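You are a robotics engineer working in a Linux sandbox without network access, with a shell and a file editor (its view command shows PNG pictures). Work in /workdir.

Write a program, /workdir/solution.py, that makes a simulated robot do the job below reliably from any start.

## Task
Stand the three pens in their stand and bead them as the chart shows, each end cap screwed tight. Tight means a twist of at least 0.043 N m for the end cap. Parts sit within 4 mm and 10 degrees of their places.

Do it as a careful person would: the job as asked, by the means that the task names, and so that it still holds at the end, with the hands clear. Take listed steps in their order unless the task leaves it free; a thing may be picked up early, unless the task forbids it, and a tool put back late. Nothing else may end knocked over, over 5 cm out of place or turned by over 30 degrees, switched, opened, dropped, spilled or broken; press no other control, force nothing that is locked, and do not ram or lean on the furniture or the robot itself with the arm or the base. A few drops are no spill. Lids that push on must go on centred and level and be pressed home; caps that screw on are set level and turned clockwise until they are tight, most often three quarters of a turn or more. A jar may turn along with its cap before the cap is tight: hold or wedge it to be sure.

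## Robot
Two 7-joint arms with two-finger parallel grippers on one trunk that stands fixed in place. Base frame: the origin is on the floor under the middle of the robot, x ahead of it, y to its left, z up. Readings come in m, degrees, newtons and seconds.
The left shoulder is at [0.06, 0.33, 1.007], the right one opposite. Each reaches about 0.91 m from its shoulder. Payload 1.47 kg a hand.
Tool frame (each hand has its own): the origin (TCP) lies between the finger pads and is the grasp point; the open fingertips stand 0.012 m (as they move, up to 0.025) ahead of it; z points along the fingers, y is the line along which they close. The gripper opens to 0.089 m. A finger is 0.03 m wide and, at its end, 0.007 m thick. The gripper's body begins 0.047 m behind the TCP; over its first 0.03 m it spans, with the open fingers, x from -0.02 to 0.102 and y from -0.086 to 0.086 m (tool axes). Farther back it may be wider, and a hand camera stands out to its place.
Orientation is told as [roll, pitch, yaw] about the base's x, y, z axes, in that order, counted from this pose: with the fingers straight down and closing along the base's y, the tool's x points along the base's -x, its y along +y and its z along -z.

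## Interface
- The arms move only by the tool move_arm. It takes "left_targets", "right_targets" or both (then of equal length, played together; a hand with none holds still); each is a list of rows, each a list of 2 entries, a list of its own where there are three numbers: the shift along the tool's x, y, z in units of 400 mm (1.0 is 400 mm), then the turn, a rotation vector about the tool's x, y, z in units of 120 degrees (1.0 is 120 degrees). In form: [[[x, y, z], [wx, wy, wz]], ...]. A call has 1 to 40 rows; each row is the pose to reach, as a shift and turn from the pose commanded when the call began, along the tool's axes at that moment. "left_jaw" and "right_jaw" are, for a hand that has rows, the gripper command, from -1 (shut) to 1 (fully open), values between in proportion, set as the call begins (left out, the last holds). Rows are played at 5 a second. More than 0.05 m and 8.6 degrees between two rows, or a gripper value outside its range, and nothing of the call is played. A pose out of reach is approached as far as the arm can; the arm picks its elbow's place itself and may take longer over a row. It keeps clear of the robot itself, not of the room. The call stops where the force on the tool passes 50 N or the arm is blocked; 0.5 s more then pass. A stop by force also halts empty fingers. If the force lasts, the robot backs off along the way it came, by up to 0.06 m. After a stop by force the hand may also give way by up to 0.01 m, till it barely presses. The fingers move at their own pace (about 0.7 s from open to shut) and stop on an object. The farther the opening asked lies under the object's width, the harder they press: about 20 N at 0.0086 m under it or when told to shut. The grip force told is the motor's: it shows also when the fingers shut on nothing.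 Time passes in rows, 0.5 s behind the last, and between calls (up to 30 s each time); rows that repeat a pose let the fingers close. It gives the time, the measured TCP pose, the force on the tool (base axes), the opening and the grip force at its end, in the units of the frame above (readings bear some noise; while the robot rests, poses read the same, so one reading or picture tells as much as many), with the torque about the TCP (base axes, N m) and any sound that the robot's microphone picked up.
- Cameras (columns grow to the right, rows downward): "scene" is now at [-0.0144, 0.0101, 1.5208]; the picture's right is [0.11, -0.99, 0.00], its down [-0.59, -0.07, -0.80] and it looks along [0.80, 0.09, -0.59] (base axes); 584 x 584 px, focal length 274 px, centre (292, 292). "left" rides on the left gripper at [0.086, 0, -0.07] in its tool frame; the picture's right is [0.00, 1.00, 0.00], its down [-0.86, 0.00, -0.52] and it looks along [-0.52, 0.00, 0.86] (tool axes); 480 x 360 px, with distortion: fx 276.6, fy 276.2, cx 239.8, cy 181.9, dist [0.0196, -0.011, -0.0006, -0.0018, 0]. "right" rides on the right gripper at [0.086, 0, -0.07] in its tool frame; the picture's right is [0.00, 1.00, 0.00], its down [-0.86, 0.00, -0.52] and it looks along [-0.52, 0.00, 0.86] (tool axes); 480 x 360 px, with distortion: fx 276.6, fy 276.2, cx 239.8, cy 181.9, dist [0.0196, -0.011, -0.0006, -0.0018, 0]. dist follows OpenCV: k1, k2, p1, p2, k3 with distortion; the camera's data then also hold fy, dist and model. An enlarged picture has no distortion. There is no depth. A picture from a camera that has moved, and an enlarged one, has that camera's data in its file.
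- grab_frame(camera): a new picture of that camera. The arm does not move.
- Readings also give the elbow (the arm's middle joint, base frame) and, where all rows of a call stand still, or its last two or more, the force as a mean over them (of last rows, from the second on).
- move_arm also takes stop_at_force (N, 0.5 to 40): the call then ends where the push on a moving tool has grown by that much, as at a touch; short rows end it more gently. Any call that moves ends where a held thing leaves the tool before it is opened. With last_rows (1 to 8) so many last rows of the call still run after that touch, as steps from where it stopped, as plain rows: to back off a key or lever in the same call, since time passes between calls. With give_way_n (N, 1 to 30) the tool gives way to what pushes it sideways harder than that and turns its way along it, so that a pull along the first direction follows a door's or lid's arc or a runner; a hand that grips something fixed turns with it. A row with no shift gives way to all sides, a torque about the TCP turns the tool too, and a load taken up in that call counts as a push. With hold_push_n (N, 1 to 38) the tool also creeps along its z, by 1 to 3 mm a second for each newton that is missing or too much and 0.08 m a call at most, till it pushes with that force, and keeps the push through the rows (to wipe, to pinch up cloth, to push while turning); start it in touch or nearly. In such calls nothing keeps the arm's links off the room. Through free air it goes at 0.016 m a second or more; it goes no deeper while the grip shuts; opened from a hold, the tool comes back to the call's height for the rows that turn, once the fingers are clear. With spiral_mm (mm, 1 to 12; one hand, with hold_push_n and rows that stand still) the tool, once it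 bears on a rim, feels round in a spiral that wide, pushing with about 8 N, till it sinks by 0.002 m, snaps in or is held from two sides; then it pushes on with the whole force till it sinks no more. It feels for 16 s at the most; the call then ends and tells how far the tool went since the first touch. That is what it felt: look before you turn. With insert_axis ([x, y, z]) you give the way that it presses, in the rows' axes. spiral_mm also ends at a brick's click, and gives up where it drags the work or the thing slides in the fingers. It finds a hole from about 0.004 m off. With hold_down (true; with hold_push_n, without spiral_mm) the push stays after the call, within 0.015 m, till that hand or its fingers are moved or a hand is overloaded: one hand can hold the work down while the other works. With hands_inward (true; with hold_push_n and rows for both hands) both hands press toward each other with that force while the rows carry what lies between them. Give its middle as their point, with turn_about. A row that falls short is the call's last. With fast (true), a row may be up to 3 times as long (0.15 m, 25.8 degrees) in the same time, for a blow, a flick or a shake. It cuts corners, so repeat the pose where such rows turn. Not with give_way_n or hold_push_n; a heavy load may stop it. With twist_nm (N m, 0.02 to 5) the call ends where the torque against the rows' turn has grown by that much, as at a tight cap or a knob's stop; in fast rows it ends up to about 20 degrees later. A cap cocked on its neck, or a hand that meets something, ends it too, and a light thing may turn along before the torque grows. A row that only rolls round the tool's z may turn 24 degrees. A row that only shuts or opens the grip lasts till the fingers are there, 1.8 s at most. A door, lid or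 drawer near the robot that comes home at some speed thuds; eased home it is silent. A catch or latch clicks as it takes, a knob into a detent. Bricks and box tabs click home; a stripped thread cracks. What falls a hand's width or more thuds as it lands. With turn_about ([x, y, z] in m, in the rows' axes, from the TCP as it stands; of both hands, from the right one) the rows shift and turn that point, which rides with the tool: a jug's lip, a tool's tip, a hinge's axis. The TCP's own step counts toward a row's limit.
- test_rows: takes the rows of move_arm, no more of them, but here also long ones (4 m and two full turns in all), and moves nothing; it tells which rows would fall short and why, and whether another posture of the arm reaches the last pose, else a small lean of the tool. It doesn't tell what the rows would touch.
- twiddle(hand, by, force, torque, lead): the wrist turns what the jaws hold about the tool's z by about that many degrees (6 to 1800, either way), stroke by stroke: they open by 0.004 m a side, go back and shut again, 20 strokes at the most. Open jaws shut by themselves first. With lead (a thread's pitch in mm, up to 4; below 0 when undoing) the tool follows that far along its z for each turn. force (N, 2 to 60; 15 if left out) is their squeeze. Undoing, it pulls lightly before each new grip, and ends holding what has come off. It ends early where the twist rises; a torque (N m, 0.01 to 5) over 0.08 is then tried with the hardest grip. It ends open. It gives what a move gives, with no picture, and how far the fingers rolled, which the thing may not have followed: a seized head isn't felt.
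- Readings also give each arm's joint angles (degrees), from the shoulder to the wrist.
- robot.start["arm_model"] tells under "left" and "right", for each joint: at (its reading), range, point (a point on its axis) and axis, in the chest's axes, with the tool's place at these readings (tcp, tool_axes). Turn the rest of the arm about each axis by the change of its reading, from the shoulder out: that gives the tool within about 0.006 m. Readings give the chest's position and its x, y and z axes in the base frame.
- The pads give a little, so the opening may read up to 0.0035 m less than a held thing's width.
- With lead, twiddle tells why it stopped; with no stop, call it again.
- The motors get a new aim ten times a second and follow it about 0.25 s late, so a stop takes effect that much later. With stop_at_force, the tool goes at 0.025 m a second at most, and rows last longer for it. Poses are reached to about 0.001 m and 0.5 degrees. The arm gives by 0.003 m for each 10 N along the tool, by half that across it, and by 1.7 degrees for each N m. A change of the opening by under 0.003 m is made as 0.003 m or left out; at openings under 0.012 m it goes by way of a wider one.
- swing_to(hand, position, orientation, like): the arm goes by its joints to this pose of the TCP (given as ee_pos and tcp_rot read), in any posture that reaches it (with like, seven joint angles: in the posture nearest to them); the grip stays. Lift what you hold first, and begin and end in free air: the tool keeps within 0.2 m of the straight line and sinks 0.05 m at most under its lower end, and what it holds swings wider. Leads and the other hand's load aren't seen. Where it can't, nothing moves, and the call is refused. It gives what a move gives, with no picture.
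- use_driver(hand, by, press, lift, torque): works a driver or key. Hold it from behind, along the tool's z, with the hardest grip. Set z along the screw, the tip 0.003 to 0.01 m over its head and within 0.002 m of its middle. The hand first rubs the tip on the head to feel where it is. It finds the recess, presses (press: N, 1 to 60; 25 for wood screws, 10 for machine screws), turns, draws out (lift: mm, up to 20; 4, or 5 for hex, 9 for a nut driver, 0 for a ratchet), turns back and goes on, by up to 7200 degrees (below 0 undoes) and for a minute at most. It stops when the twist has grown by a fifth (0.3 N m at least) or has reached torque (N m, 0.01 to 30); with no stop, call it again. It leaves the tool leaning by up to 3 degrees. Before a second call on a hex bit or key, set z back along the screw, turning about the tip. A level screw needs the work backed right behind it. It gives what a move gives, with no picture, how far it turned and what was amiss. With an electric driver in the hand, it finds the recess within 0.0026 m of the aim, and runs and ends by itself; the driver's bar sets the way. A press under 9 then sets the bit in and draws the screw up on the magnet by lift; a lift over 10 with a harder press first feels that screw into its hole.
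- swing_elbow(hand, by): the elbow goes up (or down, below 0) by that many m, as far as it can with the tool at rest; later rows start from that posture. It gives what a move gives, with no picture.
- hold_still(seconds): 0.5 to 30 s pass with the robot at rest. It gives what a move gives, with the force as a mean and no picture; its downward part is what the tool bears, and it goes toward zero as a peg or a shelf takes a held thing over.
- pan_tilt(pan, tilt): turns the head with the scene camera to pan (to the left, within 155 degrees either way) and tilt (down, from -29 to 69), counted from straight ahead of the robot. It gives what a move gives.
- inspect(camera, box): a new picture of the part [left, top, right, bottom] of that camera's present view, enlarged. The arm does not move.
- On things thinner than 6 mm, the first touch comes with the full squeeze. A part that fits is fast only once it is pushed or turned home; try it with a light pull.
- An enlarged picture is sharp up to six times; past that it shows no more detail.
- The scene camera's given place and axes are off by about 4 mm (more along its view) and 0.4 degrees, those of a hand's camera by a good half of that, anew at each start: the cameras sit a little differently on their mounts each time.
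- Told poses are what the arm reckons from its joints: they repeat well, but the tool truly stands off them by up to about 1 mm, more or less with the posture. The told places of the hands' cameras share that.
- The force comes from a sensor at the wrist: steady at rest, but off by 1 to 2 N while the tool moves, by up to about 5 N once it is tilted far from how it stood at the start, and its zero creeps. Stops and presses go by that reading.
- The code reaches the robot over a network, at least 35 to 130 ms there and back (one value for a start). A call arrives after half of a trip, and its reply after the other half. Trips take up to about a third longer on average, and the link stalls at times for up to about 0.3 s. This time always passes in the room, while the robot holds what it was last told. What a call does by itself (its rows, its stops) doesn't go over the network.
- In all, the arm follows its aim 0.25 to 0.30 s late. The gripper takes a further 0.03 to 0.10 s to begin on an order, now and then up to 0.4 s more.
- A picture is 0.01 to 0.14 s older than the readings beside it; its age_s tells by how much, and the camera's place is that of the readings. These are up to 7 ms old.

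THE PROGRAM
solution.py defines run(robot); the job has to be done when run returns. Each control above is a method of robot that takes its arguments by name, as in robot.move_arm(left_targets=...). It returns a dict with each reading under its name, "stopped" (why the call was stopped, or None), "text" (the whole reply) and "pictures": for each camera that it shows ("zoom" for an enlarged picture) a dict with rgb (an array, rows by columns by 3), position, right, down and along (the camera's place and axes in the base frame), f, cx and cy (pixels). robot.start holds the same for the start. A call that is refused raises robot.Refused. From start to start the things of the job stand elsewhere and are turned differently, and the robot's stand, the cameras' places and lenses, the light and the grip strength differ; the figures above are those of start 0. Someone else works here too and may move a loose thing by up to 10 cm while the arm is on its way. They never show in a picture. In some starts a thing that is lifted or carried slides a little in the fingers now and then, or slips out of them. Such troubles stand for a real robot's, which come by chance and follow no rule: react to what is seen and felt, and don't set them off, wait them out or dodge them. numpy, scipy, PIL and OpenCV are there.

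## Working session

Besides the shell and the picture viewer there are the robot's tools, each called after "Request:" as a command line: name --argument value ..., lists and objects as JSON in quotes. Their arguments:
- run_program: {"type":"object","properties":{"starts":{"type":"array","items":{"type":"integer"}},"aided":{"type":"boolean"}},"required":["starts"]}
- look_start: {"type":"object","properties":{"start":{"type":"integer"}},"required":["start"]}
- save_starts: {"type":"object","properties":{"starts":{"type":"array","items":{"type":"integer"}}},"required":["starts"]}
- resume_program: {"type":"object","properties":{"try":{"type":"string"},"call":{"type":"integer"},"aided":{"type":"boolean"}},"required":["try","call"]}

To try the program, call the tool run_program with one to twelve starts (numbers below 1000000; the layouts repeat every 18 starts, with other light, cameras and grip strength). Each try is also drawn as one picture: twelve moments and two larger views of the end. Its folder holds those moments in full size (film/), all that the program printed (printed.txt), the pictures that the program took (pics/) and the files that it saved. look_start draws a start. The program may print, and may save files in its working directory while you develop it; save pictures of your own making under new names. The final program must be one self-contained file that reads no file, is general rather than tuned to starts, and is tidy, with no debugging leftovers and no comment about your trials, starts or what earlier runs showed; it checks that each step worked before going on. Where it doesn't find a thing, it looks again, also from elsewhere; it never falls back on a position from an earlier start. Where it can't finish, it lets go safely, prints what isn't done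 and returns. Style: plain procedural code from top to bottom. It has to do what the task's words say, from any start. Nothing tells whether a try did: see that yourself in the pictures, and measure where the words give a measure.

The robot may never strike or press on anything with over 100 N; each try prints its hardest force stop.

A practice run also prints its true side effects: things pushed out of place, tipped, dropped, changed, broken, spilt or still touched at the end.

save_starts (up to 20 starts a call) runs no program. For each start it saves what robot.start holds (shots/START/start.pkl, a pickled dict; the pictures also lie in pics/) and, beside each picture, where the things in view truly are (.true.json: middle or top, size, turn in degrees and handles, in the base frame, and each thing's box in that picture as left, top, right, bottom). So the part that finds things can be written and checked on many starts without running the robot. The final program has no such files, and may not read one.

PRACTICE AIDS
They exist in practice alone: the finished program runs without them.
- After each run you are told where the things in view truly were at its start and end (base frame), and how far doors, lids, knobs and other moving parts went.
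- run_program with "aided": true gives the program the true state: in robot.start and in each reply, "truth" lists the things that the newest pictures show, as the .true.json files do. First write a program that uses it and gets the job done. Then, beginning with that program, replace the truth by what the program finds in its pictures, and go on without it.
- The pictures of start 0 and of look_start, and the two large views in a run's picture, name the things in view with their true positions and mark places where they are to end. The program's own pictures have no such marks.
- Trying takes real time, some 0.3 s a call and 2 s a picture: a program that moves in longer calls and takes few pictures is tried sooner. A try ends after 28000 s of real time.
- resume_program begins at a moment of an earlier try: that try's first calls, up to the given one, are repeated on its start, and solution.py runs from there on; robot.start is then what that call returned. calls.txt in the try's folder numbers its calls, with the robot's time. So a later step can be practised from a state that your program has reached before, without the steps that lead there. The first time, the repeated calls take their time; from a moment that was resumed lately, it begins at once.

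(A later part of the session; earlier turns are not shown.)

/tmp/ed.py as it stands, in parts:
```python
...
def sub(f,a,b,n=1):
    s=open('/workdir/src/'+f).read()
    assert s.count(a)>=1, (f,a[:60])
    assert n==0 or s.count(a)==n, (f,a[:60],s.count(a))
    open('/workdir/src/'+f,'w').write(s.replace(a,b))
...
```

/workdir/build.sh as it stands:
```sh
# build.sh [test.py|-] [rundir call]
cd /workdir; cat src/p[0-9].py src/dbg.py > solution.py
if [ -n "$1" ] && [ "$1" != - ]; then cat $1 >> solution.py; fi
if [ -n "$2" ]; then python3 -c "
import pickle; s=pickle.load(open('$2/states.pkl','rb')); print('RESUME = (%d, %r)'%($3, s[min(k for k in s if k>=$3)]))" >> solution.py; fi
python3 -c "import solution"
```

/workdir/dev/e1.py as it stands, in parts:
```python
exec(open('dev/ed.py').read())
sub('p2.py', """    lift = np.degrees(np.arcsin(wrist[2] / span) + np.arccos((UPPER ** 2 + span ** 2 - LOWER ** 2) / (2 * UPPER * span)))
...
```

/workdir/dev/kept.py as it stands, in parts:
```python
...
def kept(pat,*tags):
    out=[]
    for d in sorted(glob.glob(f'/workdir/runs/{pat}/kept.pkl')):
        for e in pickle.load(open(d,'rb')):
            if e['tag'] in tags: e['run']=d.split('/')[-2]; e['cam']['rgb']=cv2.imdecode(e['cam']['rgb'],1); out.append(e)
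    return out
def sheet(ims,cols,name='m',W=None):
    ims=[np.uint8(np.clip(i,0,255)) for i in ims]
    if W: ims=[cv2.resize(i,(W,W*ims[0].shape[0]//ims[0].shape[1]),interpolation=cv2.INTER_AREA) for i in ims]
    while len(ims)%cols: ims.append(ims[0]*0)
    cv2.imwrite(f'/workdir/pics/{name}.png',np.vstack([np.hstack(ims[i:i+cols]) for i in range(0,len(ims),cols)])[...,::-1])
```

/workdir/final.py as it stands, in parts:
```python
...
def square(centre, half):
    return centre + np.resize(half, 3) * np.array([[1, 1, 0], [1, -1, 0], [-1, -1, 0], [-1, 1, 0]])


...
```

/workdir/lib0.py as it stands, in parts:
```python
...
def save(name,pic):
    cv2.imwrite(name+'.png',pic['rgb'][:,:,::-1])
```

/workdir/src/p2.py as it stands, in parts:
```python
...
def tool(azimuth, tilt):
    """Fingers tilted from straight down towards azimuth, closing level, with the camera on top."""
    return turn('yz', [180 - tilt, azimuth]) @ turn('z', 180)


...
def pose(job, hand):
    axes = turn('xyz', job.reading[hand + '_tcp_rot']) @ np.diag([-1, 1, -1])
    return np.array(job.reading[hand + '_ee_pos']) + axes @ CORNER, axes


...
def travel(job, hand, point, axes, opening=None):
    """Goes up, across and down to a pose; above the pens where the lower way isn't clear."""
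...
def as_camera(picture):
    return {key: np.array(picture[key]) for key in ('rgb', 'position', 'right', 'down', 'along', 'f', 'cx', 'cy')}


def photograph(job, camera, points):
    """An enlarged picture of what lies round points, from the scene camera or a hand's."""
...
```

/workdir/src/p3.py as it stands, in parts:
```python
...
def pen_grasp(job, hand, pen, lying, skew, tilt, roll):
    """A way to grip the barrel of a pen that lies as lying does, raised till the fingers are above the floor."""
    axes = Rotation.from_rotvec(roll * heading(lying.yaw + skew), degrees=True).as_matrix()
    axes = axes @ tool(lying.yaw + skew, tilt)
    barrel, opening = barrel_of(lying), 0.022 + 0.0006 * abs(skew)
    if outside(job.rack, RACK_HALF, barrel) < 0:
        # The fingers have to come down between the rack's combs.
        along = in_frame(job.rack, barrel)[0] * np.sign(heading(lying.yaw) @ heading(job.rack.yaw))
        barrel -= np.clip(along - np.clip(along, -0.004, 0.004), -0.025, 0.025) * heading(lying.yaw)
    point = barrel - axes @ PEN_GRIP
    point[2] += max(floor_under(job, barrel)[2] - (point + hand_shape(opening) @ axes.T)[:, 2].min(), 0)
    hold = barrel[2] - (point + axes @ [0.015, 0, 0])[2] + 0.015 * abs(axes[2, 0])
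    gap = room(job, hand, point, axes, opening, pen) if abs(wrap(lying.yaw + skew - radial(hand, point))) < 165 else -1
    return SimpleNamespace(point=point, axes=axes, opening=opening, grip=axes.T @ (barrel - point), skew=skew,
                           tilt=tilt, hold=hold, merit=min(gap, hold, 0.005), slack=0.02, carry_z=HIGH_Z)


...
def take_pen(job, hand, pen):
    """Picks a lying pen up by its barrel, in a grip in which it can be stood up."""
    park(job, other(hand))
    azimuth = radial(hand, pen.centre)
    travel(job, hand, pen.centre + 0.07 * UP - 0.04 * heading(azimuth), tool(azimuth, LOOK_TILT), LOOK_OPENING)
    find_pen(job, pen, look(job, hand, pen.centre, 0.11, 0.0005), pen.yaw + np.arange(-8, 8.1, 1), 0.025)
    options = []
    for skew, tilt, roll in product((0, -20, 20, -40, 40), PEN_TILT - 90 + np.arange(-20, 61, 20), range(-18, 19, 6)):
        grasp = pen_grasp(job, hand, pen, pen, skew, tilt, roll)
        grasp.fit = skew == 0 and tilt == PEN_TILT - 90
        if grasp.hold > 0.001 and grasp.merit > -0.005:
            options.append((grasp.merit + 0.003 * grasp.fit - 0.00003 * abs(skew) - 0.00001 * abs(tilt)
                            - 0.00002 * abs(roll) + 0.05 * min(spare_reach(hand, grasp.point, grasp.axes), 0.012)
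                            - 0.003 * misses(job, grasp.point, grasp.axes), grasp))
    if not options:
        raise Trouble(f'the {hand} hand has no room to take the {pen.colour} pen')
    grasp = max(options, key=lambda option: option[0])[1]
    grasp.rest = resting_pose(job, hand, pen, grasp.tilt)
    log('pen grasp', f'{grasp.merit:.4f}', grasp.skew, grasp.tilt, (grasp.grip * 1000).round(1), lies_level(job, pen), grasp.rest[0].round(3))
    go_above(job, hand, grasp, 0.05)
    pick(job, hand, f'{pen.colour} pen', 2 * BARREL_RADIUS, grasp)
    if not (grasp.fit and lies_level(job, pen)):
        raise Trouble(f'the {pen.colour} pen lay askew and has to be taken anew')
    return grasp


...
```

```bash
cd /workdir; python3 - <<'EOF'
exec(open('dev/ed.py').read())
sub('p3.py', """grip=axes.T @ (barrel - point), skew=skew,
                           tilt=tilt, hold=hold,""", """grip=axes.T @ (barrel - point), tilt=tilt,
                           hold=hold,""")
sub('p3.py', "grasp.skew, grasp.tilt", "grasp.fit, grasp.tilt")
EOF
python3 dev/final.py; sh build.sh; rm -rf src_042; cp -r src src_042
```

```text
unused top: set()
unused attrs: set()
1374 lines
```

Request:
run_program --starts '[95,100,101,103,104,105,106,107,112,117]'

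```text
start 95: the program ran to its end; ended at 1522 s after 1002 calls; force stops 0; side effects: none; picture: runs/042_start95/film.png
truly, at the start (base frame, m): pen stand middle [0.798, 0.032, 0.771], turned -90.0 degrees; pink pen middle [0.753, 0.312, 0.771], turned 0.0 degrees; pink round bead middle [0.742, -0.303, 0.758], turned 138.0 degrees; gold spacer bead middle [0.646, 0.321, 0.754], turned -29.0 degrees; white cube bead middle [0.621, -0.283, 0.757], turned -90.0 degrees; gold spacer bead middle [0.793, -0.17, 0.754], turned -122.0 degrees; pink round bead middle [0.652, 0.145, 0.758], turned -132.0 degrees; teal pen middle [0.797, 0.312, 0.771], turned 0.0 degrees; gold spacer bead middle [0.628, -0.138, 0.754], turned 132.0 degrees; teal round bead middle [0.629, 0.402, 0.758], turned 165.0 degrees; yellow cube bead middle [0.673, -0.283, 0.757], turned -90.0 degrees; white round bead middle [0.623, -0.096, 0.758], turned 19.0 degrees; gold spacer bead middle [0.754, -0.146, 0.754], turned 46.0 degrees; purple pen middle [0.709, 0.312, 0.771], turned 0.0 degrees; purple round bead middle [0.673, -0.233, 0.758], turned -90.0 degrees; blue barrel bead middle [0.621, -0.233, 0.762], turned -90.0 degrees
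truly, at the end (base frame, m): pen stand middle [0.803, 0.034, 0.771], turned -89.0 degrees; pink pen middle [0.803, 0.1, 0.833], turned -9.0 degrees; pink round bead middle [0.805, 0.102, 0.895], turned -174.0 degrees; gold spacer bead middle [0.805, -0.03, 0.899], turned -68.0 degrees; white cube bead middle [0.804, 0.102, 0.871], turned -46.0 degrees; pink round bead middle [0.804, 0.101, 0.846], turned -114.0 degrees; teal pen middle [0.801, 0.033, 0.833], turned -37.0 degrees; gold spacer bead middle [0.798, 0.032, 0.899], turned 129.0 degrees; teal round bead middle [0.8, 0.033, 0.855], turned 126.0 degrees; yellow cube bead middle [0.799, 0.033, 0.871], turned -69.0 degrees; white round bead middle [0.798, 0.032, 0.887], turned 30.0 degrees; gold spacer bead middle [0.8, 0.033, 0.842], turned 56.0 degrees; purple pen middle [0.804, -0.03, 0.833], turned -31.0 degrees; purple round bead middle [0.804, -0.03, 0.846], turned -76.0 degrees; blue barrel bead middle [0.805, -0.03, 0.866], turned -88.0 degrees; white round bead middle [0.805, -0.03, 0.887], turned -28.0 degrees
The three pens stand beaded, with their end caps tight.
done -0.3449 [(6, True), (6, True), (5, True)]

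start 100: the program ran to its end; ended at 1692 s after 1085 calls; force stops 0; side effects: none; picture: runs/042_start100/film.png
truly, at the start (base frame, m): pen stand middle [0.771, 0.027, 0.771], turned 94.0 degrees; pink pen middle [0.753, 0.312, 0.771], turned 0.0 degrees; pink round bead middle [0.73, -0.226, 0.758], turned 119.0 degrees; gold spacer bead middle [0.666, 0.168, 0.754], turned -16.0 degrees; white cube bead middle [0.621, -0.283, 0.757], turned -90.0 degrees; gold spacer bead middle [0.732, -0.103, 0.754], turned 66.0 degrees; pink round bead middle [0.624, 0.441, 0.748], turned -15.0 degrees; teal pen middle [0.797, 0.312, 0.771], turned 0.0 degrees; gold spacer bead middle [0.635, -0.079, 0.754], turned 112.0 degrees; teal round bead middle [0.617, 0.148, 0.758], turned -42.0 degrees; yellow cube bead middle [0.673, -0.283, 0.757], turned -90.0 degrees; white round bead middle [0.647, -0.167, 0.758], turned -10.0 degrees; gold spacer bead middle [0.71, -0.138, 0.754], turned -176.0 degrees; purple pen middle [0.709, 0.312, 0.771], turned 0.0 degrees; purple round bead middle [0.673, -0.233, 0.758], turned -90.0 degrees; blue barrel bead middle [0.621, -0.233, 0.762], turned -90.0 degrees
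truly, at the end (base frame, m): pen stand middle [0.768, 0.03, 0.771], turned 94.0 degrees; pink pen middle [0.761, 0.094, 0.833], turned -17.0 degrees; pink round bead middle [0.758, 0.092, 0.895], turned 138.0 degrees; gold spacer bead middle [0.759, 0.092, 0.883], turned 10.0 degrees; white cube bead middle [0.759, 0.092, 0.871], turned -55.0 degrees; gold spacer bead middle [0.77, -0.033, 0.899], turned 60.0 degrees; pink round bead middle [0.761, 0.093, 0.846], turned -120.0 degrees; teal pen middle [0.766, 0.03, 0.833], turned -32.0 degrees; gold spacer bead middle [0.763, 0.031, 0.899], turned 126.0 degrees; teal round bead middle [0.765, 0.031, 0.855], turned -39.0 degrees; yellow cube bead middle [0.764, 0.031, 0.871], turned -58.0 degrees; white round bead middle [0.764, 0.031, 0.887], turned 12.0 degrees; purple pen middle [0.772, -0.034, 0.833], turned -31.0 degrees; purple round bead middle [0.771, -0.034, 0.846], turned -75.0 degrees; blue barrel bead middle [0.771, -0.034, 0.866], turned -83.0 degrees; white round bead middle [0.77, -0.034, 0.887], turned -120.0 degrees
At 207 s: the fingers missed the pink round
At 1371 s: the fingers missed the gold spacer
The three pens stand beaded, with their end caps tight.
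done -0.3591 [(6, True), (6, True), (5, True)]

start 101: the program ran to its end; ended at 1565 s after 1034 calls; force stops 0; side effects: none; picture: runs/042_start101/film.png
truly, at the start (base frame, m): pen stand middle [0.808, -0.021, 0.771], turned -91.0 degrees; pink pen middle [0.769, 0.26, 0.771], turned -1.0 degrees; pink round bead middle [0.759, -0.376, 0.758], turned -100.0 degrees; gold spacer bead middle [0.648, 0.234, 0.754], turned -179.0 degrees; white cube bead middle [0.625, -0.333, 0.757], turned -91.0 degrees; gold spacer bead middle [0.624, -0.137, 0.754], turned 134.0 degrees; pink round bead middle [0.545, 0.308, 0.748], turned 178.0 degrees; teal pen middle [0.813, 0.259, 0.771], turned -1.0 degrees; gold spacer bead middle [0.67, -0.228, 0.754], turned -81.0 degrees; teal round bead middle [0.555, 0.361, 0.748], turned -68.0 degrees; yellow cube bead middle [0.677, -0.334, 0.757], turned -91.0 degrees; white round bead middle [0.628, -0.183, 0.758], turned -91.0 degrees; gold spacer bead middle [0.617, -0.234, 0.754], turned -55.0 degrees; purple pen middle [0.725, 0.261, 0.771], turned -1.0 degrees; purple round bead middle [0.678, -0.284, 0.758], turned -91.0 degrees; blue barrel bead middle [0.626, -0.283, 0.762], turned -91.0 degrees
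truly, at the end (base frame, m): pen stand middle [0.811, -0.016, 0.771], turned -91.0 degrees; pink pen middle [0.815, 0.047, 0.833], turned -1.0 degrees; pink round bead middle [0.816, 0.047, 0.846], turned -64.0 degrees; gold spacer bead middle [0.817, 0.046, 0.883], turned -175.0 degrees; gold spacer bead middle [0.806, -0.015, 0.899], turned 131.0 degrees; pink round bead middle [0.818, 0.046, 0.895], turned 180.0 degrees; teal pen middle [0.809, -0.016, 0.833], turned -50.0 degrees; gold spacer bead middle [0.816, 0.046, 0.859], turned -28.0 degrees; teal round bead middle [0.808, -0.016, 0.855], turned -104.0 degrees; yellow cube bead middle [0.807, -0.016, 0.871], turned -73.0 degrees; white round bead middle [0.806, -0.015, 0.887], turned -85.0 degrees; gold spacer bead middle [0.808, -0.016, 0.842], turned -67.0 degrees; purple pen middle [0.809, -0.081, 0.833], turned -34.0 degrees; purple round bead middle [0.809, -0.08, 0.846], turned -81.0 degrees; blue barrel bead middle [0.809, -0.08, 0.866], turned -81.0 degrees; white round bead middle [0.809, -0.08, 0.887], turned -124.0 degrees
The three pens stand beaded, with their end caps tight.
done -0.3972 [(6, True), (6, True), (5, True)]

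start 103: the program ran to its end; ended at 1513 s after 1007 calls; force stops 0; side effects: none; picture: runs/042_start103/film.png
truly, at the start (base frame, m): pen stand middle [0.798, 0.032, 0.771], turned -90.0 degrees; pink pen middle [0.753, 0.312, 0.771], turned 0.0 degrees; pink round bead middle [0.725, -0.283, 0.758], turned -90.0 degrees; gold spacer bead middle [0.638, 0.451, 0.744], turned -62.0 degrees; white cube bead middle [0.621, -0.283, 0.757], turned -90.0 degrees; gold spacer bead middle [0.71, -0.076, 0.754], turned -67.0 degrees; pink round bead middle [0.54, 0.232, 0.748], turned 12.0 degrees; teal pen middle [0.797, 0.312, 0.771], turned 0.0 degrees; gold spacer bead middle [0.621, -0.099, 0.754], turned 31.0 degrees; teal round bead middle [0.639, 0.151, 0.758], turned -153.0 degrees; yellow cube bead middle [0.673, -0.283, 0.757], turned -90.0 degrees; white round bead middle [0.795, -0.157, 0.758], turned -151.0 degrees; gold spacer bead middle [0.703, -0.136, 0.754], turned -121.0 degrees; purple pen middle [0.709, 0.312, 0.771], turned 0.0 degrees; purple round bead middle [0.673, -0.233, 0.758], turned -90.0 degrees; blue barrel bead middle [0.621, -0.233, 0.762], turned -90.0 degrees
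truly, at the end (base frame, m): pen stand middle [0.798, 0.032, 0.771], turned -90.0 degrees; pink pen middle [0.797, 0.095, 0.833], turned -10.0 degrees; gold spacer bead middle [0.798, -0.032, 0.899], turned -81.0 degrees; gold spacer bead middle [0.796, 0.034, 0.842], turned -22.0 degrees; pink round bead middle [0.796, 0.092, 0.895], turned 1.0 degrees; teal pen middle [0.797, 0.034, 0.833], turned -35.0 degrees; gold spacer bead middle [0.796, 0.036, 0.899], turned 41.0 degrees; teal round bead middle [0.797, 0.035, 0.855], turned -151.0 degrees; yellow cube bead middle [0.797, 0.036, 0.871], turned -54.0 degrees; white round bead middle [0.796, 0.036, 0.887], turned -126.0 degrees; gold spacer bead middle [0.797, 0.094, 0.859], turned -107.0 degrees; purple pen middle [0.798, -0.033, 0.833], turned -30.0 degrees; purple round bead middle [0.798, -0.032, 0.846], turned -24.0 degrees; blue barrel bead middle [0.798, -0.032, 0.866], turned -88.0 degrees; white round bead middle [0.798, -0.032, 0.887], turned -33.0 degrees; gold spacer bead middle [0.796, 0.093, 0.883], turned 129.0 degrees
The three pens stand beaded, with their end caps tight.
done -0.3501 [(6, True), (6, True), (5, True)]

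start 104: the program ran to its end; ended at 1490 s after 995 calls; force stops 0; side effects: none; picture: runs/042_start104/film.png
truly, at the start (base frame, m): pen stand middle [0.798, -0.018, 0.771], turned -90.0 degrees; pink pen middle [0.753, 0.262, 0.771], turned 0.0 degrees; pink round bead middle [0.727, -0.369, 0.758], turned 158.0 degrees; gold spacer bead middle [0.535, 0.32, 0.744], turned 167.0 degrees; white cube bead middle [0.621, -0.333, 0.757], turned -90.0 degrees; gold spacer bead middle [0.821, -0.15, 0.754], turned -123.0 degrees; pink round bead middle [0.599, 0.198, 0.758], turned 9.0 degrees; teal pen middle [0.797, 0.262, 0.771], turned 0.0 degrees; gold spacer bead middle [0.632, -0.211, 0.754], turned -81.0 degrees; teal round bead middle [0.625, 0.293, 0.758], turned 142.0 degrees; yellow cube bead middle [0.673, -0.333, 0.757], turned -90.0 degrees; white round bead middle [0.643, -0.163, 0.758], turned -10.0 degrees; gold spacer bead middle [0.702, -0.142, 0.754], turned -24.0 degrees; purple pen middle [0.709, 0.262, 0.771], turned 0.0 degrees; purple round bead middle [0.673, -0.283, 0.758], turned -90.0 degrees; blue barrel bead middle [0.621, -0.283, 0.762], turned -90.0 degrees
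truly, at the end (base frame, m): pen stand middle [0.798, -0.011, 0.771], turned -90.0 degrees; pink pen middle [0.801, 0.054, 0.833], turned -21.0 degrees; gold spacer bead middle [0.798, -0.08, 0.899], turned 134.0 degrees; pink round bead middle [0.802, 0.055, 0.846], turned -3.0 degrees; teal pen middle [0.796, -0.011, 0.833], turned -51.0 degrees; gold spacer bead middle [0.795, -0.01, 0.842], turned -94.0 degrees; teal round bead middle [0.794, -0.01, 0.855], turned 115.0 degrees; yellow cube bead middle [0.794, -0.01, 0.871], turned -72.0 degrees; white round bead middle [0.794, -0.01, 0.887], turned -31.0 degrees; gold spacer bead middle [0.803, 0.055, 0.883], turned -12.0 degrees; purple pen middle [0.798, -0.078, 0.833], turned -32.0 degrees; purple round bead middle [0.798, -0.078, 0.846], turned -76.0 degrees; blue barrel bead middle [0.798, -0.079, 0.866], turned -76.0 degrees; white round bead middle [0.798, -0.079, 0.887], turned 42.0 degrees; gold spacer bead middle [0.802, 0.055, 0.859], turned 134.0 degrees; end cap middle [0.798, -0.08, 0.912], turned -121.0 degrees
The three pens stand beaded, with their end caps tight.
done -0.3699 [(6, True), (6, True), (5, True)]

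start 105: the program ran to its end; ended at 1535 s after 1008 calls; force stops 0; side effects: none; picture: runs/042_start105/film.png
truly, at the start (base frame, m): pen stand middle [0.798, -0.018, 0.771], turned -90.0 degrees; pink pen middle [0.753, 0.262, 0.771], turned 0.0 degrees; pink round bead middle [0.74, -0.384, 0.758], turned -49.0 degrees; gold spacer bead middle [0.66, 0.172, 0.754], turned -85.0 degrees; white cube bead middle [0.621, -0.333, 0.757], turned -90.0 degrees; gold spacer bead middle [0.619, -0.228, 0.754], turned 15.0 degrees; pink round bead middle [0.543, 0.168, 0.749], turned -62.0 degrees; teal pen middle [0.797, 0.262, 0.771], turned 0.0 degrees; gold spacer bead middle [0.664, -0.153, 0.754], turned 95.0 degrees; teal round bead middle [0.59, 0.107, 0.758], turned -66.0 degrees; yellow cube bead middle [0.673, -0.333, 0.757], turned -90.0 degrees; white round bead middle [0.695, -0.193, 0.758], turned -1.0 degrees; gold spacer bead middle [0.763, -0.194, 0.754], turned -108.0 degrees; purple pen middle [0.709, 0.262, 0.771], turned 0.0 degrees; purple round bead middle [0.673, -0.283, 0.758], turned -90.0 degrees; blue barrel bead middle [0.621, -0.283, 0.762], turned -90.0 degrees
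truly, at the end (base frame, m): pen stand middle [0.797, -0.017, 0.771], turned -90.0 degrees; pink pen middle [0.794, 0.047, 0.833], turned -22.0 degrees; pink round bead middle [0.793, 0.047, 0.846], turned -29.0 degrees; gold spacer bead middle [0.794, -0.016, 0.842], turned -115.0 degrees; white cube bead middle [0.792, 0.047, 0.871], turned -62.0 degrees; gold spacer bead middle [0.791, 0.046, 0.883], turned 30.0 degrees; pink round bead middle [0.791, 0.046, 0.895], turned -78.0 degrees; teal pen middle [0.795, -0.016, 0.833], turned -68.0 degrees; gold spacer bead middle [0.791, -0.014, 0.899], turned 112.0 degrees; teal round bead middle [0.794, -0.016, 0.855], turned -94.0 degrees; yellow cube bead middle [0.792, -0.015, 0.871], turned -87.0 degrees; white round bead middle [0.792, -0.015, 0.887], turned -3.0 degrees; purple pen middle [0.798, -0.081, 0.833], turned -34.0 degrees; purple round bead middle [0.799, -0.081, 0.846], turned -77.0 degrees; blue barrel bead middle [0.799, -0.082, 0.866], turned -77.0 degrees; white round bead middle [0.799, -0.082, 0.887], turned -32.0 degrees
The three pens stand beaded, with their end caps tight.
done -0.392 [(6, True), (6, True), (5, True)]

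start 106: the program ran to its end; ended at 1623 s after 1021 calls; force stops 0; side effects: none; picture: runs/042_start106/film.png
truly, at the start (base frame, m): pen stand middle [0.798, 0.032, 0.771], turned -90.0 degrees; pink pen middle [0.753, 0.312, 0.771], turned 0.0 degrees; pink round bead middle [0.735, -0.257, 0.758], turned -90.0 degrees; gold spacer bead middle [0.642, 0.136, 0.754], turned 39.0 degrees; white cube bead middle [0.621, -0.283, 0.757], turned -90.0 degrees; gold spacer bead middle [0.641, -0.095, 0.754], turned -176.0 degrees; pink round bead middle [0.574, 0.192, 0.758], turned -147.0 degrees; teal pen middle [0.797, 0.312, 0.771], turned 0.0 degrees; gold spacer bead middle [0.673, -0.133, 0.754], turned 26.0 degrees; teal round bead middle [0.541, 0.294, 0.748], turned 71.0 degrees; yellow cube bead middle [0.673, -0.283, 0.757], turned -90.0 degrees; white round bead middle [0.621, -0.133, 0.758], turned -90.0 degrees; gold spacer bead middle [0.756, -0.165, 0.754], turned -78.0 degrees; purple pen middle [0.709, 0.312, 0.771], turned 0.0 degrees; purple round bead middle [0.673, -0.233, 0.758], turned -90.0 degrees; blue barrel bead middle [0.621, -0.233, 0.762], turned -90.0 degrees
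truly, at the end (base frame, m): pen stand middle [0.798, 0.032, 0.771], turned -90.0 degrees; pink pen middle [0.796, 0.099, 0.833], turned -10.0 degrees; gold spacer bead middle [0.793, 0.035, 0.899], turned 37.0 degrees; gold spacer bead middle [0.794, -0.03, 0.899], turned -176.0 degrees; pink round bead middle [0.795, 0.102, 0.895], turned -140.0 degrees; teal pen middle [0.796, 0.033, 0.833], turned -38.0 degrees; gold spacer bead middle [0.795, 0.101, 0.883], turned 76.0 degrees; teal round bead middle [0.795, 0.034, 0.855], turned 50.0 degrees; yellow cube bead middle [0.794, 0.034, 0.871], turned -63.0 degrees; white round bead middle [0.793, 0.034, 0.887], turned -83.0 degrees; gold spacer bead middle [0.796, 0.1, 0.859], turned -27.0 degrees; purple pen middle [0.797, -0.032, 0.833], turned -30.0 degrees; purple round bead middle [0.796, -0.032, 0.846], turned -71.0 degrees; blue barrel bead middle [0.796, -0.031, 0.866], turned -82.0 degrees; white round bead middle [0.795, -0.03, 0.886], turned 64.0 degrees; gold spacer bead middle [0.795, 0.034, 0.842], turned 105.0 degrees
At 425 s: the fingers missed the end cap
The three pens stand beaded, with their end caps tight.
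done -0.348 [(6, True), (6, True), (5, True)]

start 107: the program ran to its end; ended at 1539 s after 1019 calls; force stops 0; side effects: none; picture: runs/042_start107/film.png
truly, at the start (base frame, m): pen stand middle [0.798, 0.032, 0.771], turned -90.0 degrees; pink pen middle [0.753, 0.312, 0.771], turned 0.0 degrees; pink round bead middle [0.764, -0.323, 0.758], turned 104.0 degrees; gold spacer bead middle [0.528, 0.322, 0.744], turned 158.0 degrees; white cube bead middle [0.621, -0.283, 0.757], turned -90.0 degrees; gold spacer bead middle [0.67, -0.108, 0.754], turned 33.0 degrees; pink round bead middle [0.533, 0.365, 0.748], turned 5.0 degrees; teal pen middle [0.797, 0.312, 0.771], turned 0.0 degrees; gold spacer bead middle [0.62, -0.085, 0.754], turned 147.0 degrees; teal round bead middle [0.645, 0.206, 0.758], turned 94.0 degrees; yellow cube bead middle [0.673, -0.283, 0.757], turned -90.0 degrees; white round bead middle [0.715, -0.095, 0.758], turned -136.0 degrees; gold spacer bead middle [0.765, -0.16, 0.754], turned -52.0 degrees; purple pen middle [0.709, 0.312, 0.771], turned 0.0 degrees; purple round bead middle [0.673, -0.233, 0.758], turned -90.0 degrees; blue barrel bead middle [0.621, -0.233, 0.762], turned -90.0 degrees
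truly, at the end (base frame, m): pen stand middle [0.8, 0.029, 0.771], turned -90.0 degrees; pink pen middle [0.799, 0.093, 0.833], turned -8.0 degrees; pink round bead middle [0.798, 0.093, 0.846], turned 157.0 degrees; gold spacer bead middle [0.803, -0.036, 0.899], turned 121.0 degrees; white cube bead middle [0.797, 0.092, 0.871], turned -49.0 degrees; gold spacer bead middle [0.8, 0.034, 0.899], turned 36.0 degrees; pink round bead middle [0.796, 0.092, 0.895], turned -3.0 degrees; teal pen middle [0.8, 0.031, 0.833], turned -36.0 degrees; gold spacer bead middle [0.8, 0.032, 0.842], turned 165.0 degrees; teal round bead middle [0.801, 0.032, 0.855], turned 91.0 degrees; yellow cube bead middle [0.801, 0.033, 0.871], turned -60.0 degrees; white round bead middle [0.801, 0.034, 0.887], turned -125.0 degrees; purple pen middle [0.801, -0.036, 0.833], turned -30.0 degrees; purple round bead middle [0.802, -0.036, 0.846], turned -33.0 degrees; blue barrel bead middle [0.802, -0.036, 0.866], turned -87.0 degrees; white round bead middle [0.803, -0.036, 0.887], turned -146.0 degrees
The three pens stand beaded, with their end caps tight.
done -0.35 [(6, True), (6, True), (5, True)]

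start 112: the program ran to its end; ended at 1659 s after 1135 calls; force stops 0; side effects: none; picture: runs/042_start112/film.png
truly, at the start (base frame, m): pen stand middle [0.807, 0.021, 0.771], turned -90.0 degrees; pink pen middle [0.761, 0.302, 0.771], turned 0.0 degrees; pink round bead middle [0.726, -0.237, 0.758], turned -168.0 degrees; gold spacer bead middle [0.566, 0.401, 0.747], turned -89.0 degrees; white cube bead middle [0.631, -0.294, 0.757], turned -90.0 degrees; gold spacer bead middle [0.631, -0.084, 0.754], turned -60.0 degrees; pink round bead middle [0.546, 0.16, 0.748], turned -62.0 degrees; teal pen middle [0.805, 0.302, 0.771], turned 0.0 degrees; gold spacer bead middle [0.711, -0.122, 0.754], turned -40.0 degrees; teal round bead middle [0.622, 0.402, 0.758], turned 70.0 degrees; yellow cube bead middle [0.683, -0.294, 0.757], turned -90.0 degrees; white round bead middle [0.816, -0.164, 0.758], turned 22.0 degrees; gold spacer bead middle [0.633, -0.132, 0.754], turned 127.0 degrees; purple pen middle [0.717, 0.301, 0.771], turned 0.0 degrees; purple round bead middle [0.683, -0.244, 0.758], turned -90.0 degrees; blue barrel bead middle [0.631, -0.244, 0.762], turned -90.0 degrees
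truly, at the end (base frame, m): pen stand middle [0.809, 0.026, 0.771], turned -90.0 degrees; pink pen middle [0.807, 0.089, 0.833], turned 14.0 degrees; pink round bead middle [0.807, 0.088, 0.846], turned -119.0 degrees; gold spacer bead middle [0.81, -0.041, 0.899], turned -76.0 degrees; gold spacer bead middle [0.806, 0.03, 0.899], turned -44.0 degrees; pink round bead middle [0.805, 0.087, 0.895], turned -55.0 degrees; teal pen middle [0.807, 0.027, 0.833], turned -36.0 degrees; gold spacer bead middle [0.806, 0.088, 0.859], turned -16.0 degrees; teal round bead middle [0.806, 0.028, 0.855], turned 43.0 degrees; yellow cube bead middle [0.807, 0.029, 0.871], turned -56.0 degrees; white round bead middle [0.81, -0.041, 0.887], turned 22.0 degrees; gold spacer bead middle [0.807, 0.028, 0.842], turned 142.0 degrees; purple pen middle [0.81, -0.04, 0.833], turned -31.0 degrees; purple round bead middle [0.809, -0.041, 0.846], turned -53.0 degrees; blue barrel bead middle [0.81, -0.041, 0.866], turned -89.0 degrees; white round bead middle [0.806, 0.029, 0.887], turned 175.0 degrees
At 630 s: the left hand did not get to its place (None)
The three pens stand beaded, with their end caps tight.
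done -0.367 [(6, True), (6, True), (5, True)]

start 117: the program ran to its end; ended at 1531 s after 1029 calls; force stops 0; side effects: none; picture: runs/042_start117/film.png
truly, at the start (base frame, m): pen stand middle [0.803, -0.124, 0.771], turned 173.0 degrees; pink pen middle [0.753, 0.212, 0.771], turned 0.0 degrees; pink round bead middle [0.772, -0.34, 0.758], turned -91.0 degrees; gold spacer bead middle [0.568, 0.181, 0.754], turned -127.0 degrees; white cube bead middle [0.621, -0.383, 0.757], turned -90.0 degrees; gold spacer bead middle [0.623, -0.183, 0.754], turned -130.0 degrees; pink round bead middle [0.576, 0.363, 0.748], turned 72.0 degrees; teal pen middle [0.797, 0.212, 0.771], turned 0.0 degrees; gold spacer bead middle [0.75, -0.224, 0.754], turned -40.0 degrees; teal round bead middle [0.664, 0.142, 0.758], turned -153.0 degrees; yellow cube bead middle [0.673, -0.383, 0.757], turned -90.0 degrees; white round bead middle [0.621, -0.273, 0.758], turned -59.0 degrees; gold spacer bead middle [0.75, -0.276, 0.754], turned 35.0 degrees; purple pen middle [0.709, 0.212, 0.771], turned 0.0 degrees; purple round bead middle [0.673, -0.333, 0.758], turned -90.0 degrees; blue barrel bead middle [0.621, -0.333, 0.762], turned -90.0 degrees
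truly, at the end (base frame, m): pen stand middle [0.707, -0.095, 0.771], turned 173.0 degrees; pink pen middle [0.774, -0.104, 0.833], turned -74.0 degrees; pink round bead middle [0.777, -0.105, 0.895], turned -39.0 degrees; gold spacer bead middle [0.64, -0.085, 0.899], turned -143.0 degrees; white cube bead middle [0.776, -0.105, 0.871], turned -37.0 degrees; gold spacer bead middle [0.709, -0.092, 0.899], turned -126.0 degrees; pink round bead middle [0.775, -0.104, 0.846], turned -43.0 degrees; teal pen middle [0.708, -0.094, 0.833], turned -51.0 degrees; teal round bead middle [0.708, -0.094, 0.855], turned 165.0 degrees; yellow cube bead middle [0.709, -0.093, 0.871], turned -36.0 degrees; white round bead middle [0.709, -0.092, 0.887], turned -17.0 degrees; gold spacer bead middle [0.709, -0.093, 0.842], turned 94.0 degrees; purple pen middle [0.641, -0.087, 0.833], turned -33.0 degrees; purple round bead middle [0.641, -0.086, 0.846], turned -67.0 degrees; blue barrel bead middle [0.641, -0.086, 0.866], turned -67.0 degrees; white round bead middle [0.64, -0.086, 0.887], turned 166.0 degrees
At 1376 s: the fingers missed the end cap
At 1411 s: the fingers missed the end cap
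At 1448 s: the fingers missed the end cap
At 1486 s: the fingers missed the end cap
At 1521 s: the fingers missed the end cap
Not done for the purple pen: screw its end cap tight
Not done: put the stand back in its place
done -0.4369 [(6, True), (6, True), (4, False)]
```

```bash
cd /workdir; cat dev/tr.sh; cat dev/kept.py; sh dev/tr.sh runs/042_start117 1 14 8; grep -n "TROUBLE" runs/042_start117/log.txt
```

```text
# tr.sh rundir k before [moves]: log lines before the k-th trouble
d=/workdir/runs/$1; l=$(grep -n TROUBLE $d/log.txt | sed -n $2p | cut -d: -f1); sed -n "$((l>$3?l-$3:1)),${l}p" $d/log.txt | cut -c1-${W:-170}
if [ -n "$4" ]; then n=$(sed -n ${l}p $d/log.txt | sed 's/[^#]*#\([0-9]*\) .*/\1/'); awk -v n=$n '{k=substr($1,2)+0} k<=n' $d/moves.txt | tail -$4 | cut -c1-130; fi
import pickle,cv2,numpy as np,sys,glob
sys.path.insert(0,'/workdir')
def kept(pat,*tags):
    out=[]
    for d in sorted(glob.glob(f'/workdir/runs/{pat}/kept.pkl')):
        for e in pickle.load(open(d,'rb')):
            if e['tag'] in tags: e['run']=d.split('/')[-2]; e['cam']['rgb']=cv2.imdecode(e['cam']['rgb'],1); out.append(e)
    return out
def sheet(ims,cols,name='m',W=None):
    ims=[np.uint8(np.clip(i,0,255)) for i in ims]
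    if W: ims=[cv2.resize(i,(W,W*ims[0].shape[0]//ims[0].shape[1]),interpolation=cv2.INTER_AREA) for i in ims]
    while len(ims)%cols: ims.append(ims[0]*0)
    cv2.imwrite(f'/workdir/pics/{name}.png',np.vstack([np.hstack(ims[i:i+cols]) for i in range(0,len(ims),cols)])[...,::-1])
213:1376 #923 TROUBLE the fingers missed the end cap
218:1411 #948 TROUBLE the fingers missed the end cap
223:1448 #973 TROUBLE the fingers missed the end cap
228:1486 #998 TROUBLE the fingers missed the end cap
233:1521 #1023 TROUBLE the fingers missed the end capgrep: /workdir/runs/runs/042_start117/log.txt: No such file or directory
sed: -e expression #1, char 3: unexpected ','
sed: can't read /workdir/runs/runs/042_start117/log.txt: No such file or directory
awk: fatal: cannot open file `/workdir/runs/runs/042_start117/moves.txt' for reading: No such file or directory
```

View /workdir/runs/042_start117/film.png

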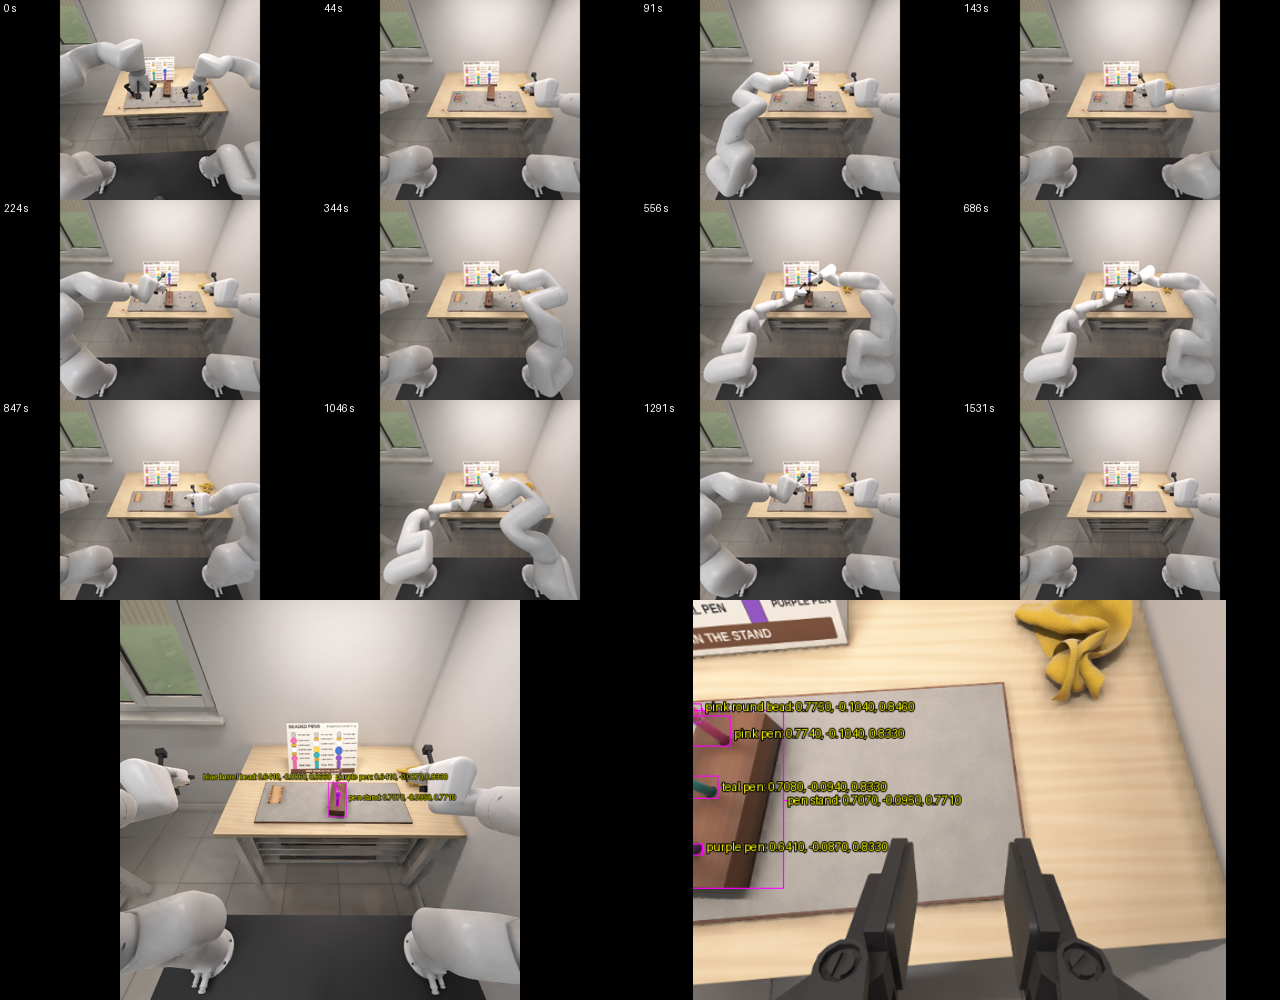

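```bash
cd /workdir; sed -n 205,234p runs/042_start117/log.txt | cut -c1-200; sh dev/tr.sh 042_start117 1 0 14;  sh dev/tr.sh 042_start117 3 0 6; python3 - <<'EOF'
exec(open('dev/kept.py').read())
k=[e for e in kept('042_start117','examine') if e['n']>900]
sheet([e['cam']['rgb'] for e in k],3,W=400)
for e in k: print(e['n'],e['hand'],e['centre'])
EOF
```

```text
1338 #901 under [ [640.  -85.9] y0.0 t0 s0.70 c1.00]
1338 #901 tip purple 3 [-3.  2. -1.] 0.52 off 0.3
1338 #902 held 0.74 [-0.6 -1. ]
1343 #905 lower gold spacer 0.0147 0.0152 [-0.2 -0.2] False [0.0, 0.7, 0.5]
1348 #910 top gold spacer [ [640. -85.] y0.0 t0 s0.75 c0.43]
1362 #918 examine right end cap [end cap [664.4 -44.3] y0.0 t0 s0.54 c0.83] [-4.2  7.2] 0.46
1362 #918 relay 0.0015 80 0 0 0 [ 1.5 -0.  -7. ] [0.63 0.02 0.75]
1376 #923 pick end cap 0.0000 [ 0.8 -0.2 46.8]
1376 #923 TROUBLE the fingers missed the end cap
1386 #937 parts white cube [ 820. -610.  748.] 0.47; end cap [665. -41. 758.] 0.46; white cube [ 792. -598.  748.] 0.45; yellow cube [ 836. -535.  748.] 0.34; yellow cube [ 838. -554.  748.] 0.32; whi
1395 #942 examine right end cap [end cap [664.5 -42.4] y0.0 t0 s0.72 c0.80] [-1.  -1.3] 0.39
1395 #942 relay -0.0005 80 0 0 0 [ 1.5 -0.  -7. ] [0.634 0.02  0.75 ]
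1411 #948 pick end cap 0.0000 [ 0.   0.1 46.9]
1411 #948 TROUBLE the fingers missed the end cap
1422 #962 parts white cube [ 795. -601.  748.] 0.47; end cap [665. -41. 758.] 0.46; white cube [ 821. -612.  748.] 0.46; yellow cube [ 836. -535.  748.] 0.34; white cube [836. -59. 758.] 0.29; white c
1432 #967 examine right end cap [end cap [664.4 -42.1] y0.0 t0 s0.71 c0.81] [-0.2 -1. ] 0.38
1432 #967 relay -0.0024 80 0 0 0 [ 3. -0. -7.] [0.634 0.02  0.75 ]
1448 #973 pick end cap 0.0000 [ 0.3  0.  47.2]
1448 #973 TROUBLE the fingers missed the end cap
1460 #987 parts end cap [665. -41. 758.] 0.47; white cube [ 822. -611.  748.] 0.46; white cube [ 795. -600.  748.] 0.45; yellow cube [ 836. -535.  748.] 0.34; white cube [ 795. -572.  748.] 0.30; whit
1470 #992 examine right end cap [end cap [664.5 -42.6] y0.0 t0 s0.73 c0.81] [-1.  -1.5] 0.38
1470 #992 relay -0.0045 80 0 0 0 [ 1.5 -0.  -7. ] [0.634 0.02  0.75 ]
1486 #998 pick end cap 0.0000 [-0.  -0.3 46.9]
1486 #998 TROUBLE the fingers missed the end cap
1495 #1012 parts white cube [ 792. -599.  748.] 0.49; end cap [665. -41. 758.] 0.46; white cube [ 818. -610.  748.] 0.46; yellow cube [ 836. -535.  748.] 0.34; yellow cube [ 838. -554.  748.] 0.33; wh
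1505 #1017 examine right end cap [end cap [664.4 -42.1] y0.0 t0 s0.72 c0.80] [-0.2 -1. ] 0.40
1505 #1017 relay -0.0064 80 0 0 0 [ 3. -0. -7.] [0.634 0.02  0.75 ]
1521 #1023 pick end cap 0.0000 [ 0.6  0.5 46.7]
1521 #1023 TROUBLE the fingers missed the end cap
1376 #923 TROUBLE the fingers missed the end cap
#903 1340 move_ left [ 0.632 -0.078  0.942] q[ 34  27   5 112  17 -11 -17] e[0.21 0.23 1.24] F[-0.1, 0.5, 0.4] w0.0133
#905 1343 move_ left [ 0.632 -0.078  0.923] q[ 32  30   7 112  16 -14 -17] e[0.22 0.22 1.24] F[0.0, 0.7, 0.5] w0.0133
#906 1344 move_ left [ 0.632 -0.079  0.923] q[ 32  30   7 112  16 -14 -17] e[0.22 0.22 1.24] F[0.0, 0.9, 0.5] w0.0255
#907 1346 move_ left [ 0.604 -0.059  0.952] q[ 32  21   8 120  17 -13 -17] e[0.19 0.24 1.26] F[0.1, 0.4, 0.4] w0.0255
#908 1347 move_ left [ 0.585 -0.048  0.979] q[ 35  14   4 124  18 -11 -17] e[0.16 0.26 1.28] F[0.1, 0.0, 0.6] w0.0255
#911 1350 move_ left [ 0.586 -0.049  0.979] q[ 48  14 -10 121  17  -2 -14] e[0.15 0.25 1.28] F[0.2, 0.7, 0.5] w0.0255
#912 1353 swing left [0.538 0.526 1.029] q[-22 -15   0 146  -1   3   1] e[0.04 0.32 1.3 ] F[0.3, 1.2, -0.2] w0.0255
#913 1356 move_ left [0.538 0.528 1.028] q[-22 -15  -1 146  -1   3   0] e[0.03 0.32 1.3 ] F[0.5, 1.2, -0.5] w0.0255
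#915 1358 swing right [ 0.661 -0.053  1.008] q[ 25  13  -1 117  -1   3   2] e[ 0.17 -0.28  1.28] F[0.5, 0.1, 0.1] w0.0325
#916 1361 move_ right [ 0.663 -0.057  0.92 ] q[-20  30  48 115  32   3 -65] e[ 0.24 -0.35  1.24] F[0.7, 0.1, -0.2] w0.0504
#919 1366 move_ right [ 0.661 -0.055  1.008] q[ 24  13   1 117  -1   3   1] e[ 0.17 -0.28  1.28] F[0.8, 0.2, -0.4] w0.0504
#920 1367 swing right [ 0.656 -0.049  1.008] q[ 25  12   0 118  -2   3   1] e[ 0.16 -0.28  1.28] F[1.0, 0.1, -0.1] w0.0504
#921 1370 move_ right [ 0.666 -0.03   0.917] q[ 21  47  10  57  -7  77 -50] e[ 0.29 -0.23  1.17] F[0.9, -0.2, 0.0] w0.0224
#923 1376 move_ right [ 0.667 -0.03   0.822] q[ 21  51   9  66  -8  64 -50] e[ 0.3  -0.23  1.15] F[0.8, 0.1, 1.3] w0.0224
1448 #973 TROUBLE the fingers missed the end cap
#965 1431 move_ right [ 0.657 -0.045  0.978] q[ 25  16   0 119  -1  -2   1] e[ 0.18 -0.27  1.27] F[1.1, 0.2, -0.3] w0.0504
#968 1435 swing right [ 0.658 -0.045  1.008] q[ 25  13   0 117  -1   3   1] e[ 0.17 -0.28  1.28] F[0.8, 0.4, -0.2] w0.0504
#969 1435 swing right [ 0.656 -0.048  1.008] q[ 24  13   1 117   0   3   0] e[ 0.17 -0.28  1.28] F[0.8, 0.4, -0.4] w0.0504
#970 1436 swing right [ 0.657 -0.048  0.979] q[ 24  16   1 119   0  -2   0] e[ 0.18 -0.28  1.27] F[0.8, 0.5, 0.1] w0.0504
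#971 1440 move_ right [ 0.667 -0.03   0.975] q[ 22  49  10  44  -8  87 -51] e[ 0.29 -0.23  1.16] F[0.9, 0.2, -0.4] w0.0224
#973 1448 move_ right [ 0.667 -0.03   0.822] q[ 21  51  10  66  -8  64 -50] e[ 0.3  -0.23  1.15] F[1.1, -0.1, 0.9] w0.0224
918 right [ 0.66868922 -0.05153198  0.799     ]
942 right [ 0.66549349 -0.04114585  0.757     ]
967 right [ 0.66469456 -0.04114585  0.757     ]
992 right [ 0.66549349 -0.04114585  0.757     ]
1017 right [ 0.66469456 -0.04114585  0.757     ]
```

View /workdir/pics/m.png

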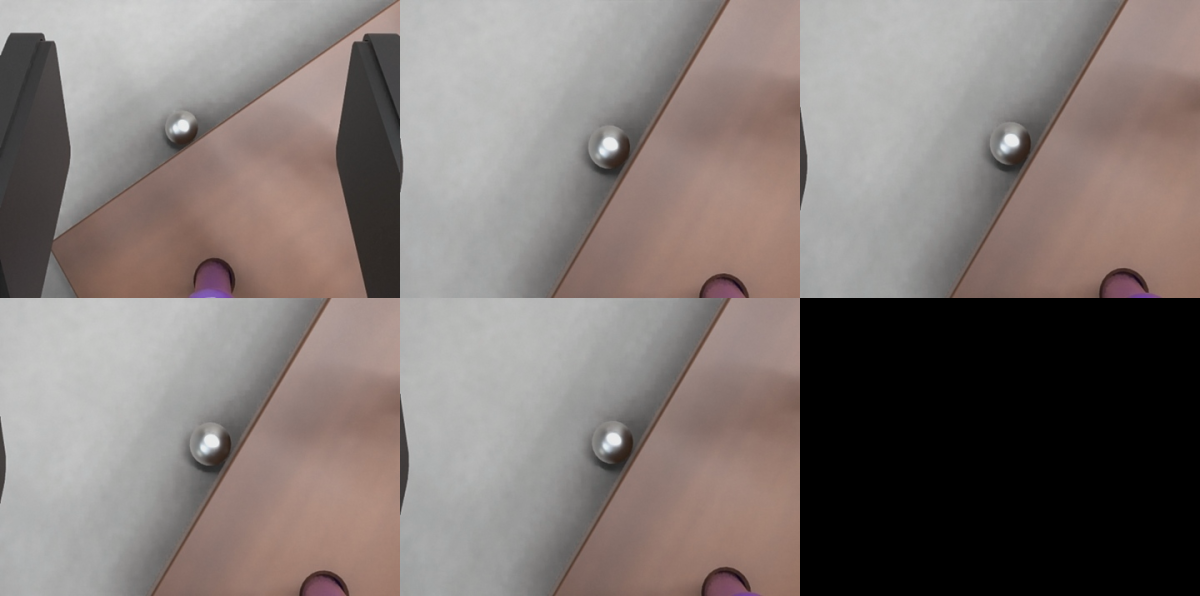

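```bash
cd /workdir; cat > dev/t_look.py <<'EOF'

def TEST(job):
    from PIL import Image
    r = job.robot.hold_still(seconds=1)
    print(r['right_contact_force'], r['right_moment'], r['right_ee_pos'])
    p = np.array([0.665, -0.05, 0.88])
    ims = [photograph(job, 'scene', square(p, 0.13))['rgb']]
    job.aim['left'] = pose(job, 'left')
    for q, az in (([0.48, 0.03, 0.85], -20),):
        q = np.array(q)
        travel(job, 'left', q, tool(az, 90), 0.085)
        ims.append(as_camera(job.robot.grab_frame(camera='left')['pictures']['left'])['rgb'])
    for k, im in enumerate(ims): Image.fromarray(np.uint8(im)).save(f'look{k}.png')
EOF
sh build.sh dev/t_look.py runs/042_start117 923
```

```text
(no output)
```

Request:
resume_program --try "042_start117" --call 923

```text
start 117: the program ran to its end; ended at 1386 s after 7 calls; force stops 0; side effects: pen spacer gold is still touched; picture: runs/043_start117/film.png
truly, at the start (base frame, m): pen stand middle [0.803, -0.124, 0.771], turned 173.0 degrees; pink pen middle [0.753, 0.212, 0.771], turned 0.0 degrees; pink round bead middle [0.772, -0.34, 0.758], turned -91.0 degrees; gold spacer bead middle [0.568, 0.181, 0.754], turned -127.0 degrees; white cube bead middle [0.621, -0.383, 0.757], turned -90.0 degrees; gold spacer bead middle [0.623, -0.183, 0.754], turned -130.0 degrees; pink round bead middle [0.576, 0.363, 0.748], turned 72.0 degrees; teal pen middle [0.797, 0.212, 0.771], turned 0.0 degrees; gold spacer bead middle [0.75, -0.224, 0.754], turned -40.0 degrees; teal round bead middle [0.664, 0.142, 0.758], turned -153.0 degrees; yellow cube bead middle [0.673, -0.383, 0.757], turned -90.0 degrees; white round bead middle [0.621, -0.273, 0.758], turned -59.0 degrees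; gold spacer bead middle [0.75, -0.276, 0.754], turned 35.0 degrees; purple pen middle [0.709, 0.212, 0.771], turned 0.0 degrees; purple round bead middle [0.673, -0.333, 0.758], turned -90.0 degrees; blue barrel bead middle [0.621, -0.333, 0.762], turned -90.0 degrees
truly, at the end (base frame, m): pen stand middle [0.707, -0.095, 0.771], turned 173.0 degrees; pink pen middle [0.774, -0.104, 0.833], turned -74.0 degrees; pink round bead middle [0.777, -0.105, 0.895], turned -39.0 degrees; gold spacer bead middle [0.64, -0.086, 0.9], turned -143.0 degrees; white cube bead middle [0.776, -0.105, 0.871], turned -37.0 degrees; gold spacer bead middle [0.709, -0.092, 0.899], turned -126.0 degrees; pink round bead middle [0.775, -0.104, 0.846], turned -43.0 degrees; teal pen middle [0.708, -0.094, 0.833], turned -51.0 degrees; gold spacer bead middle [0.776, -0.104, 0.859], turned 22.0 degrees; teal round bead middle [0.708, -0.094, 0.855], turned 165.0 degrees; yellow cube bead middle [0.709, -0.093, 0.871], turned -36.0 degrees; white round bead middle [0.709, -0.092, 0.887], turned -17.0 degrees; gold spacer bead middle [0.709, -0.093, 0.842], turned 94.0 degrees; purple pen middle [0.641, -0.087, 0.833], turned -33.0 degrees; purple round bead middle [0.641, -0.087, 0.846], turned -67.0 degrees; blue barrel bead middle [0.64, -0.086, 0.866], turned -67.0 degrees
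[0.8, -0.2, 0.3] [-0.02, 0.12, -0.03] [0.6655, -0.03, 0.822]
done 0 [(6, True), (6, True), (4, False)]
```

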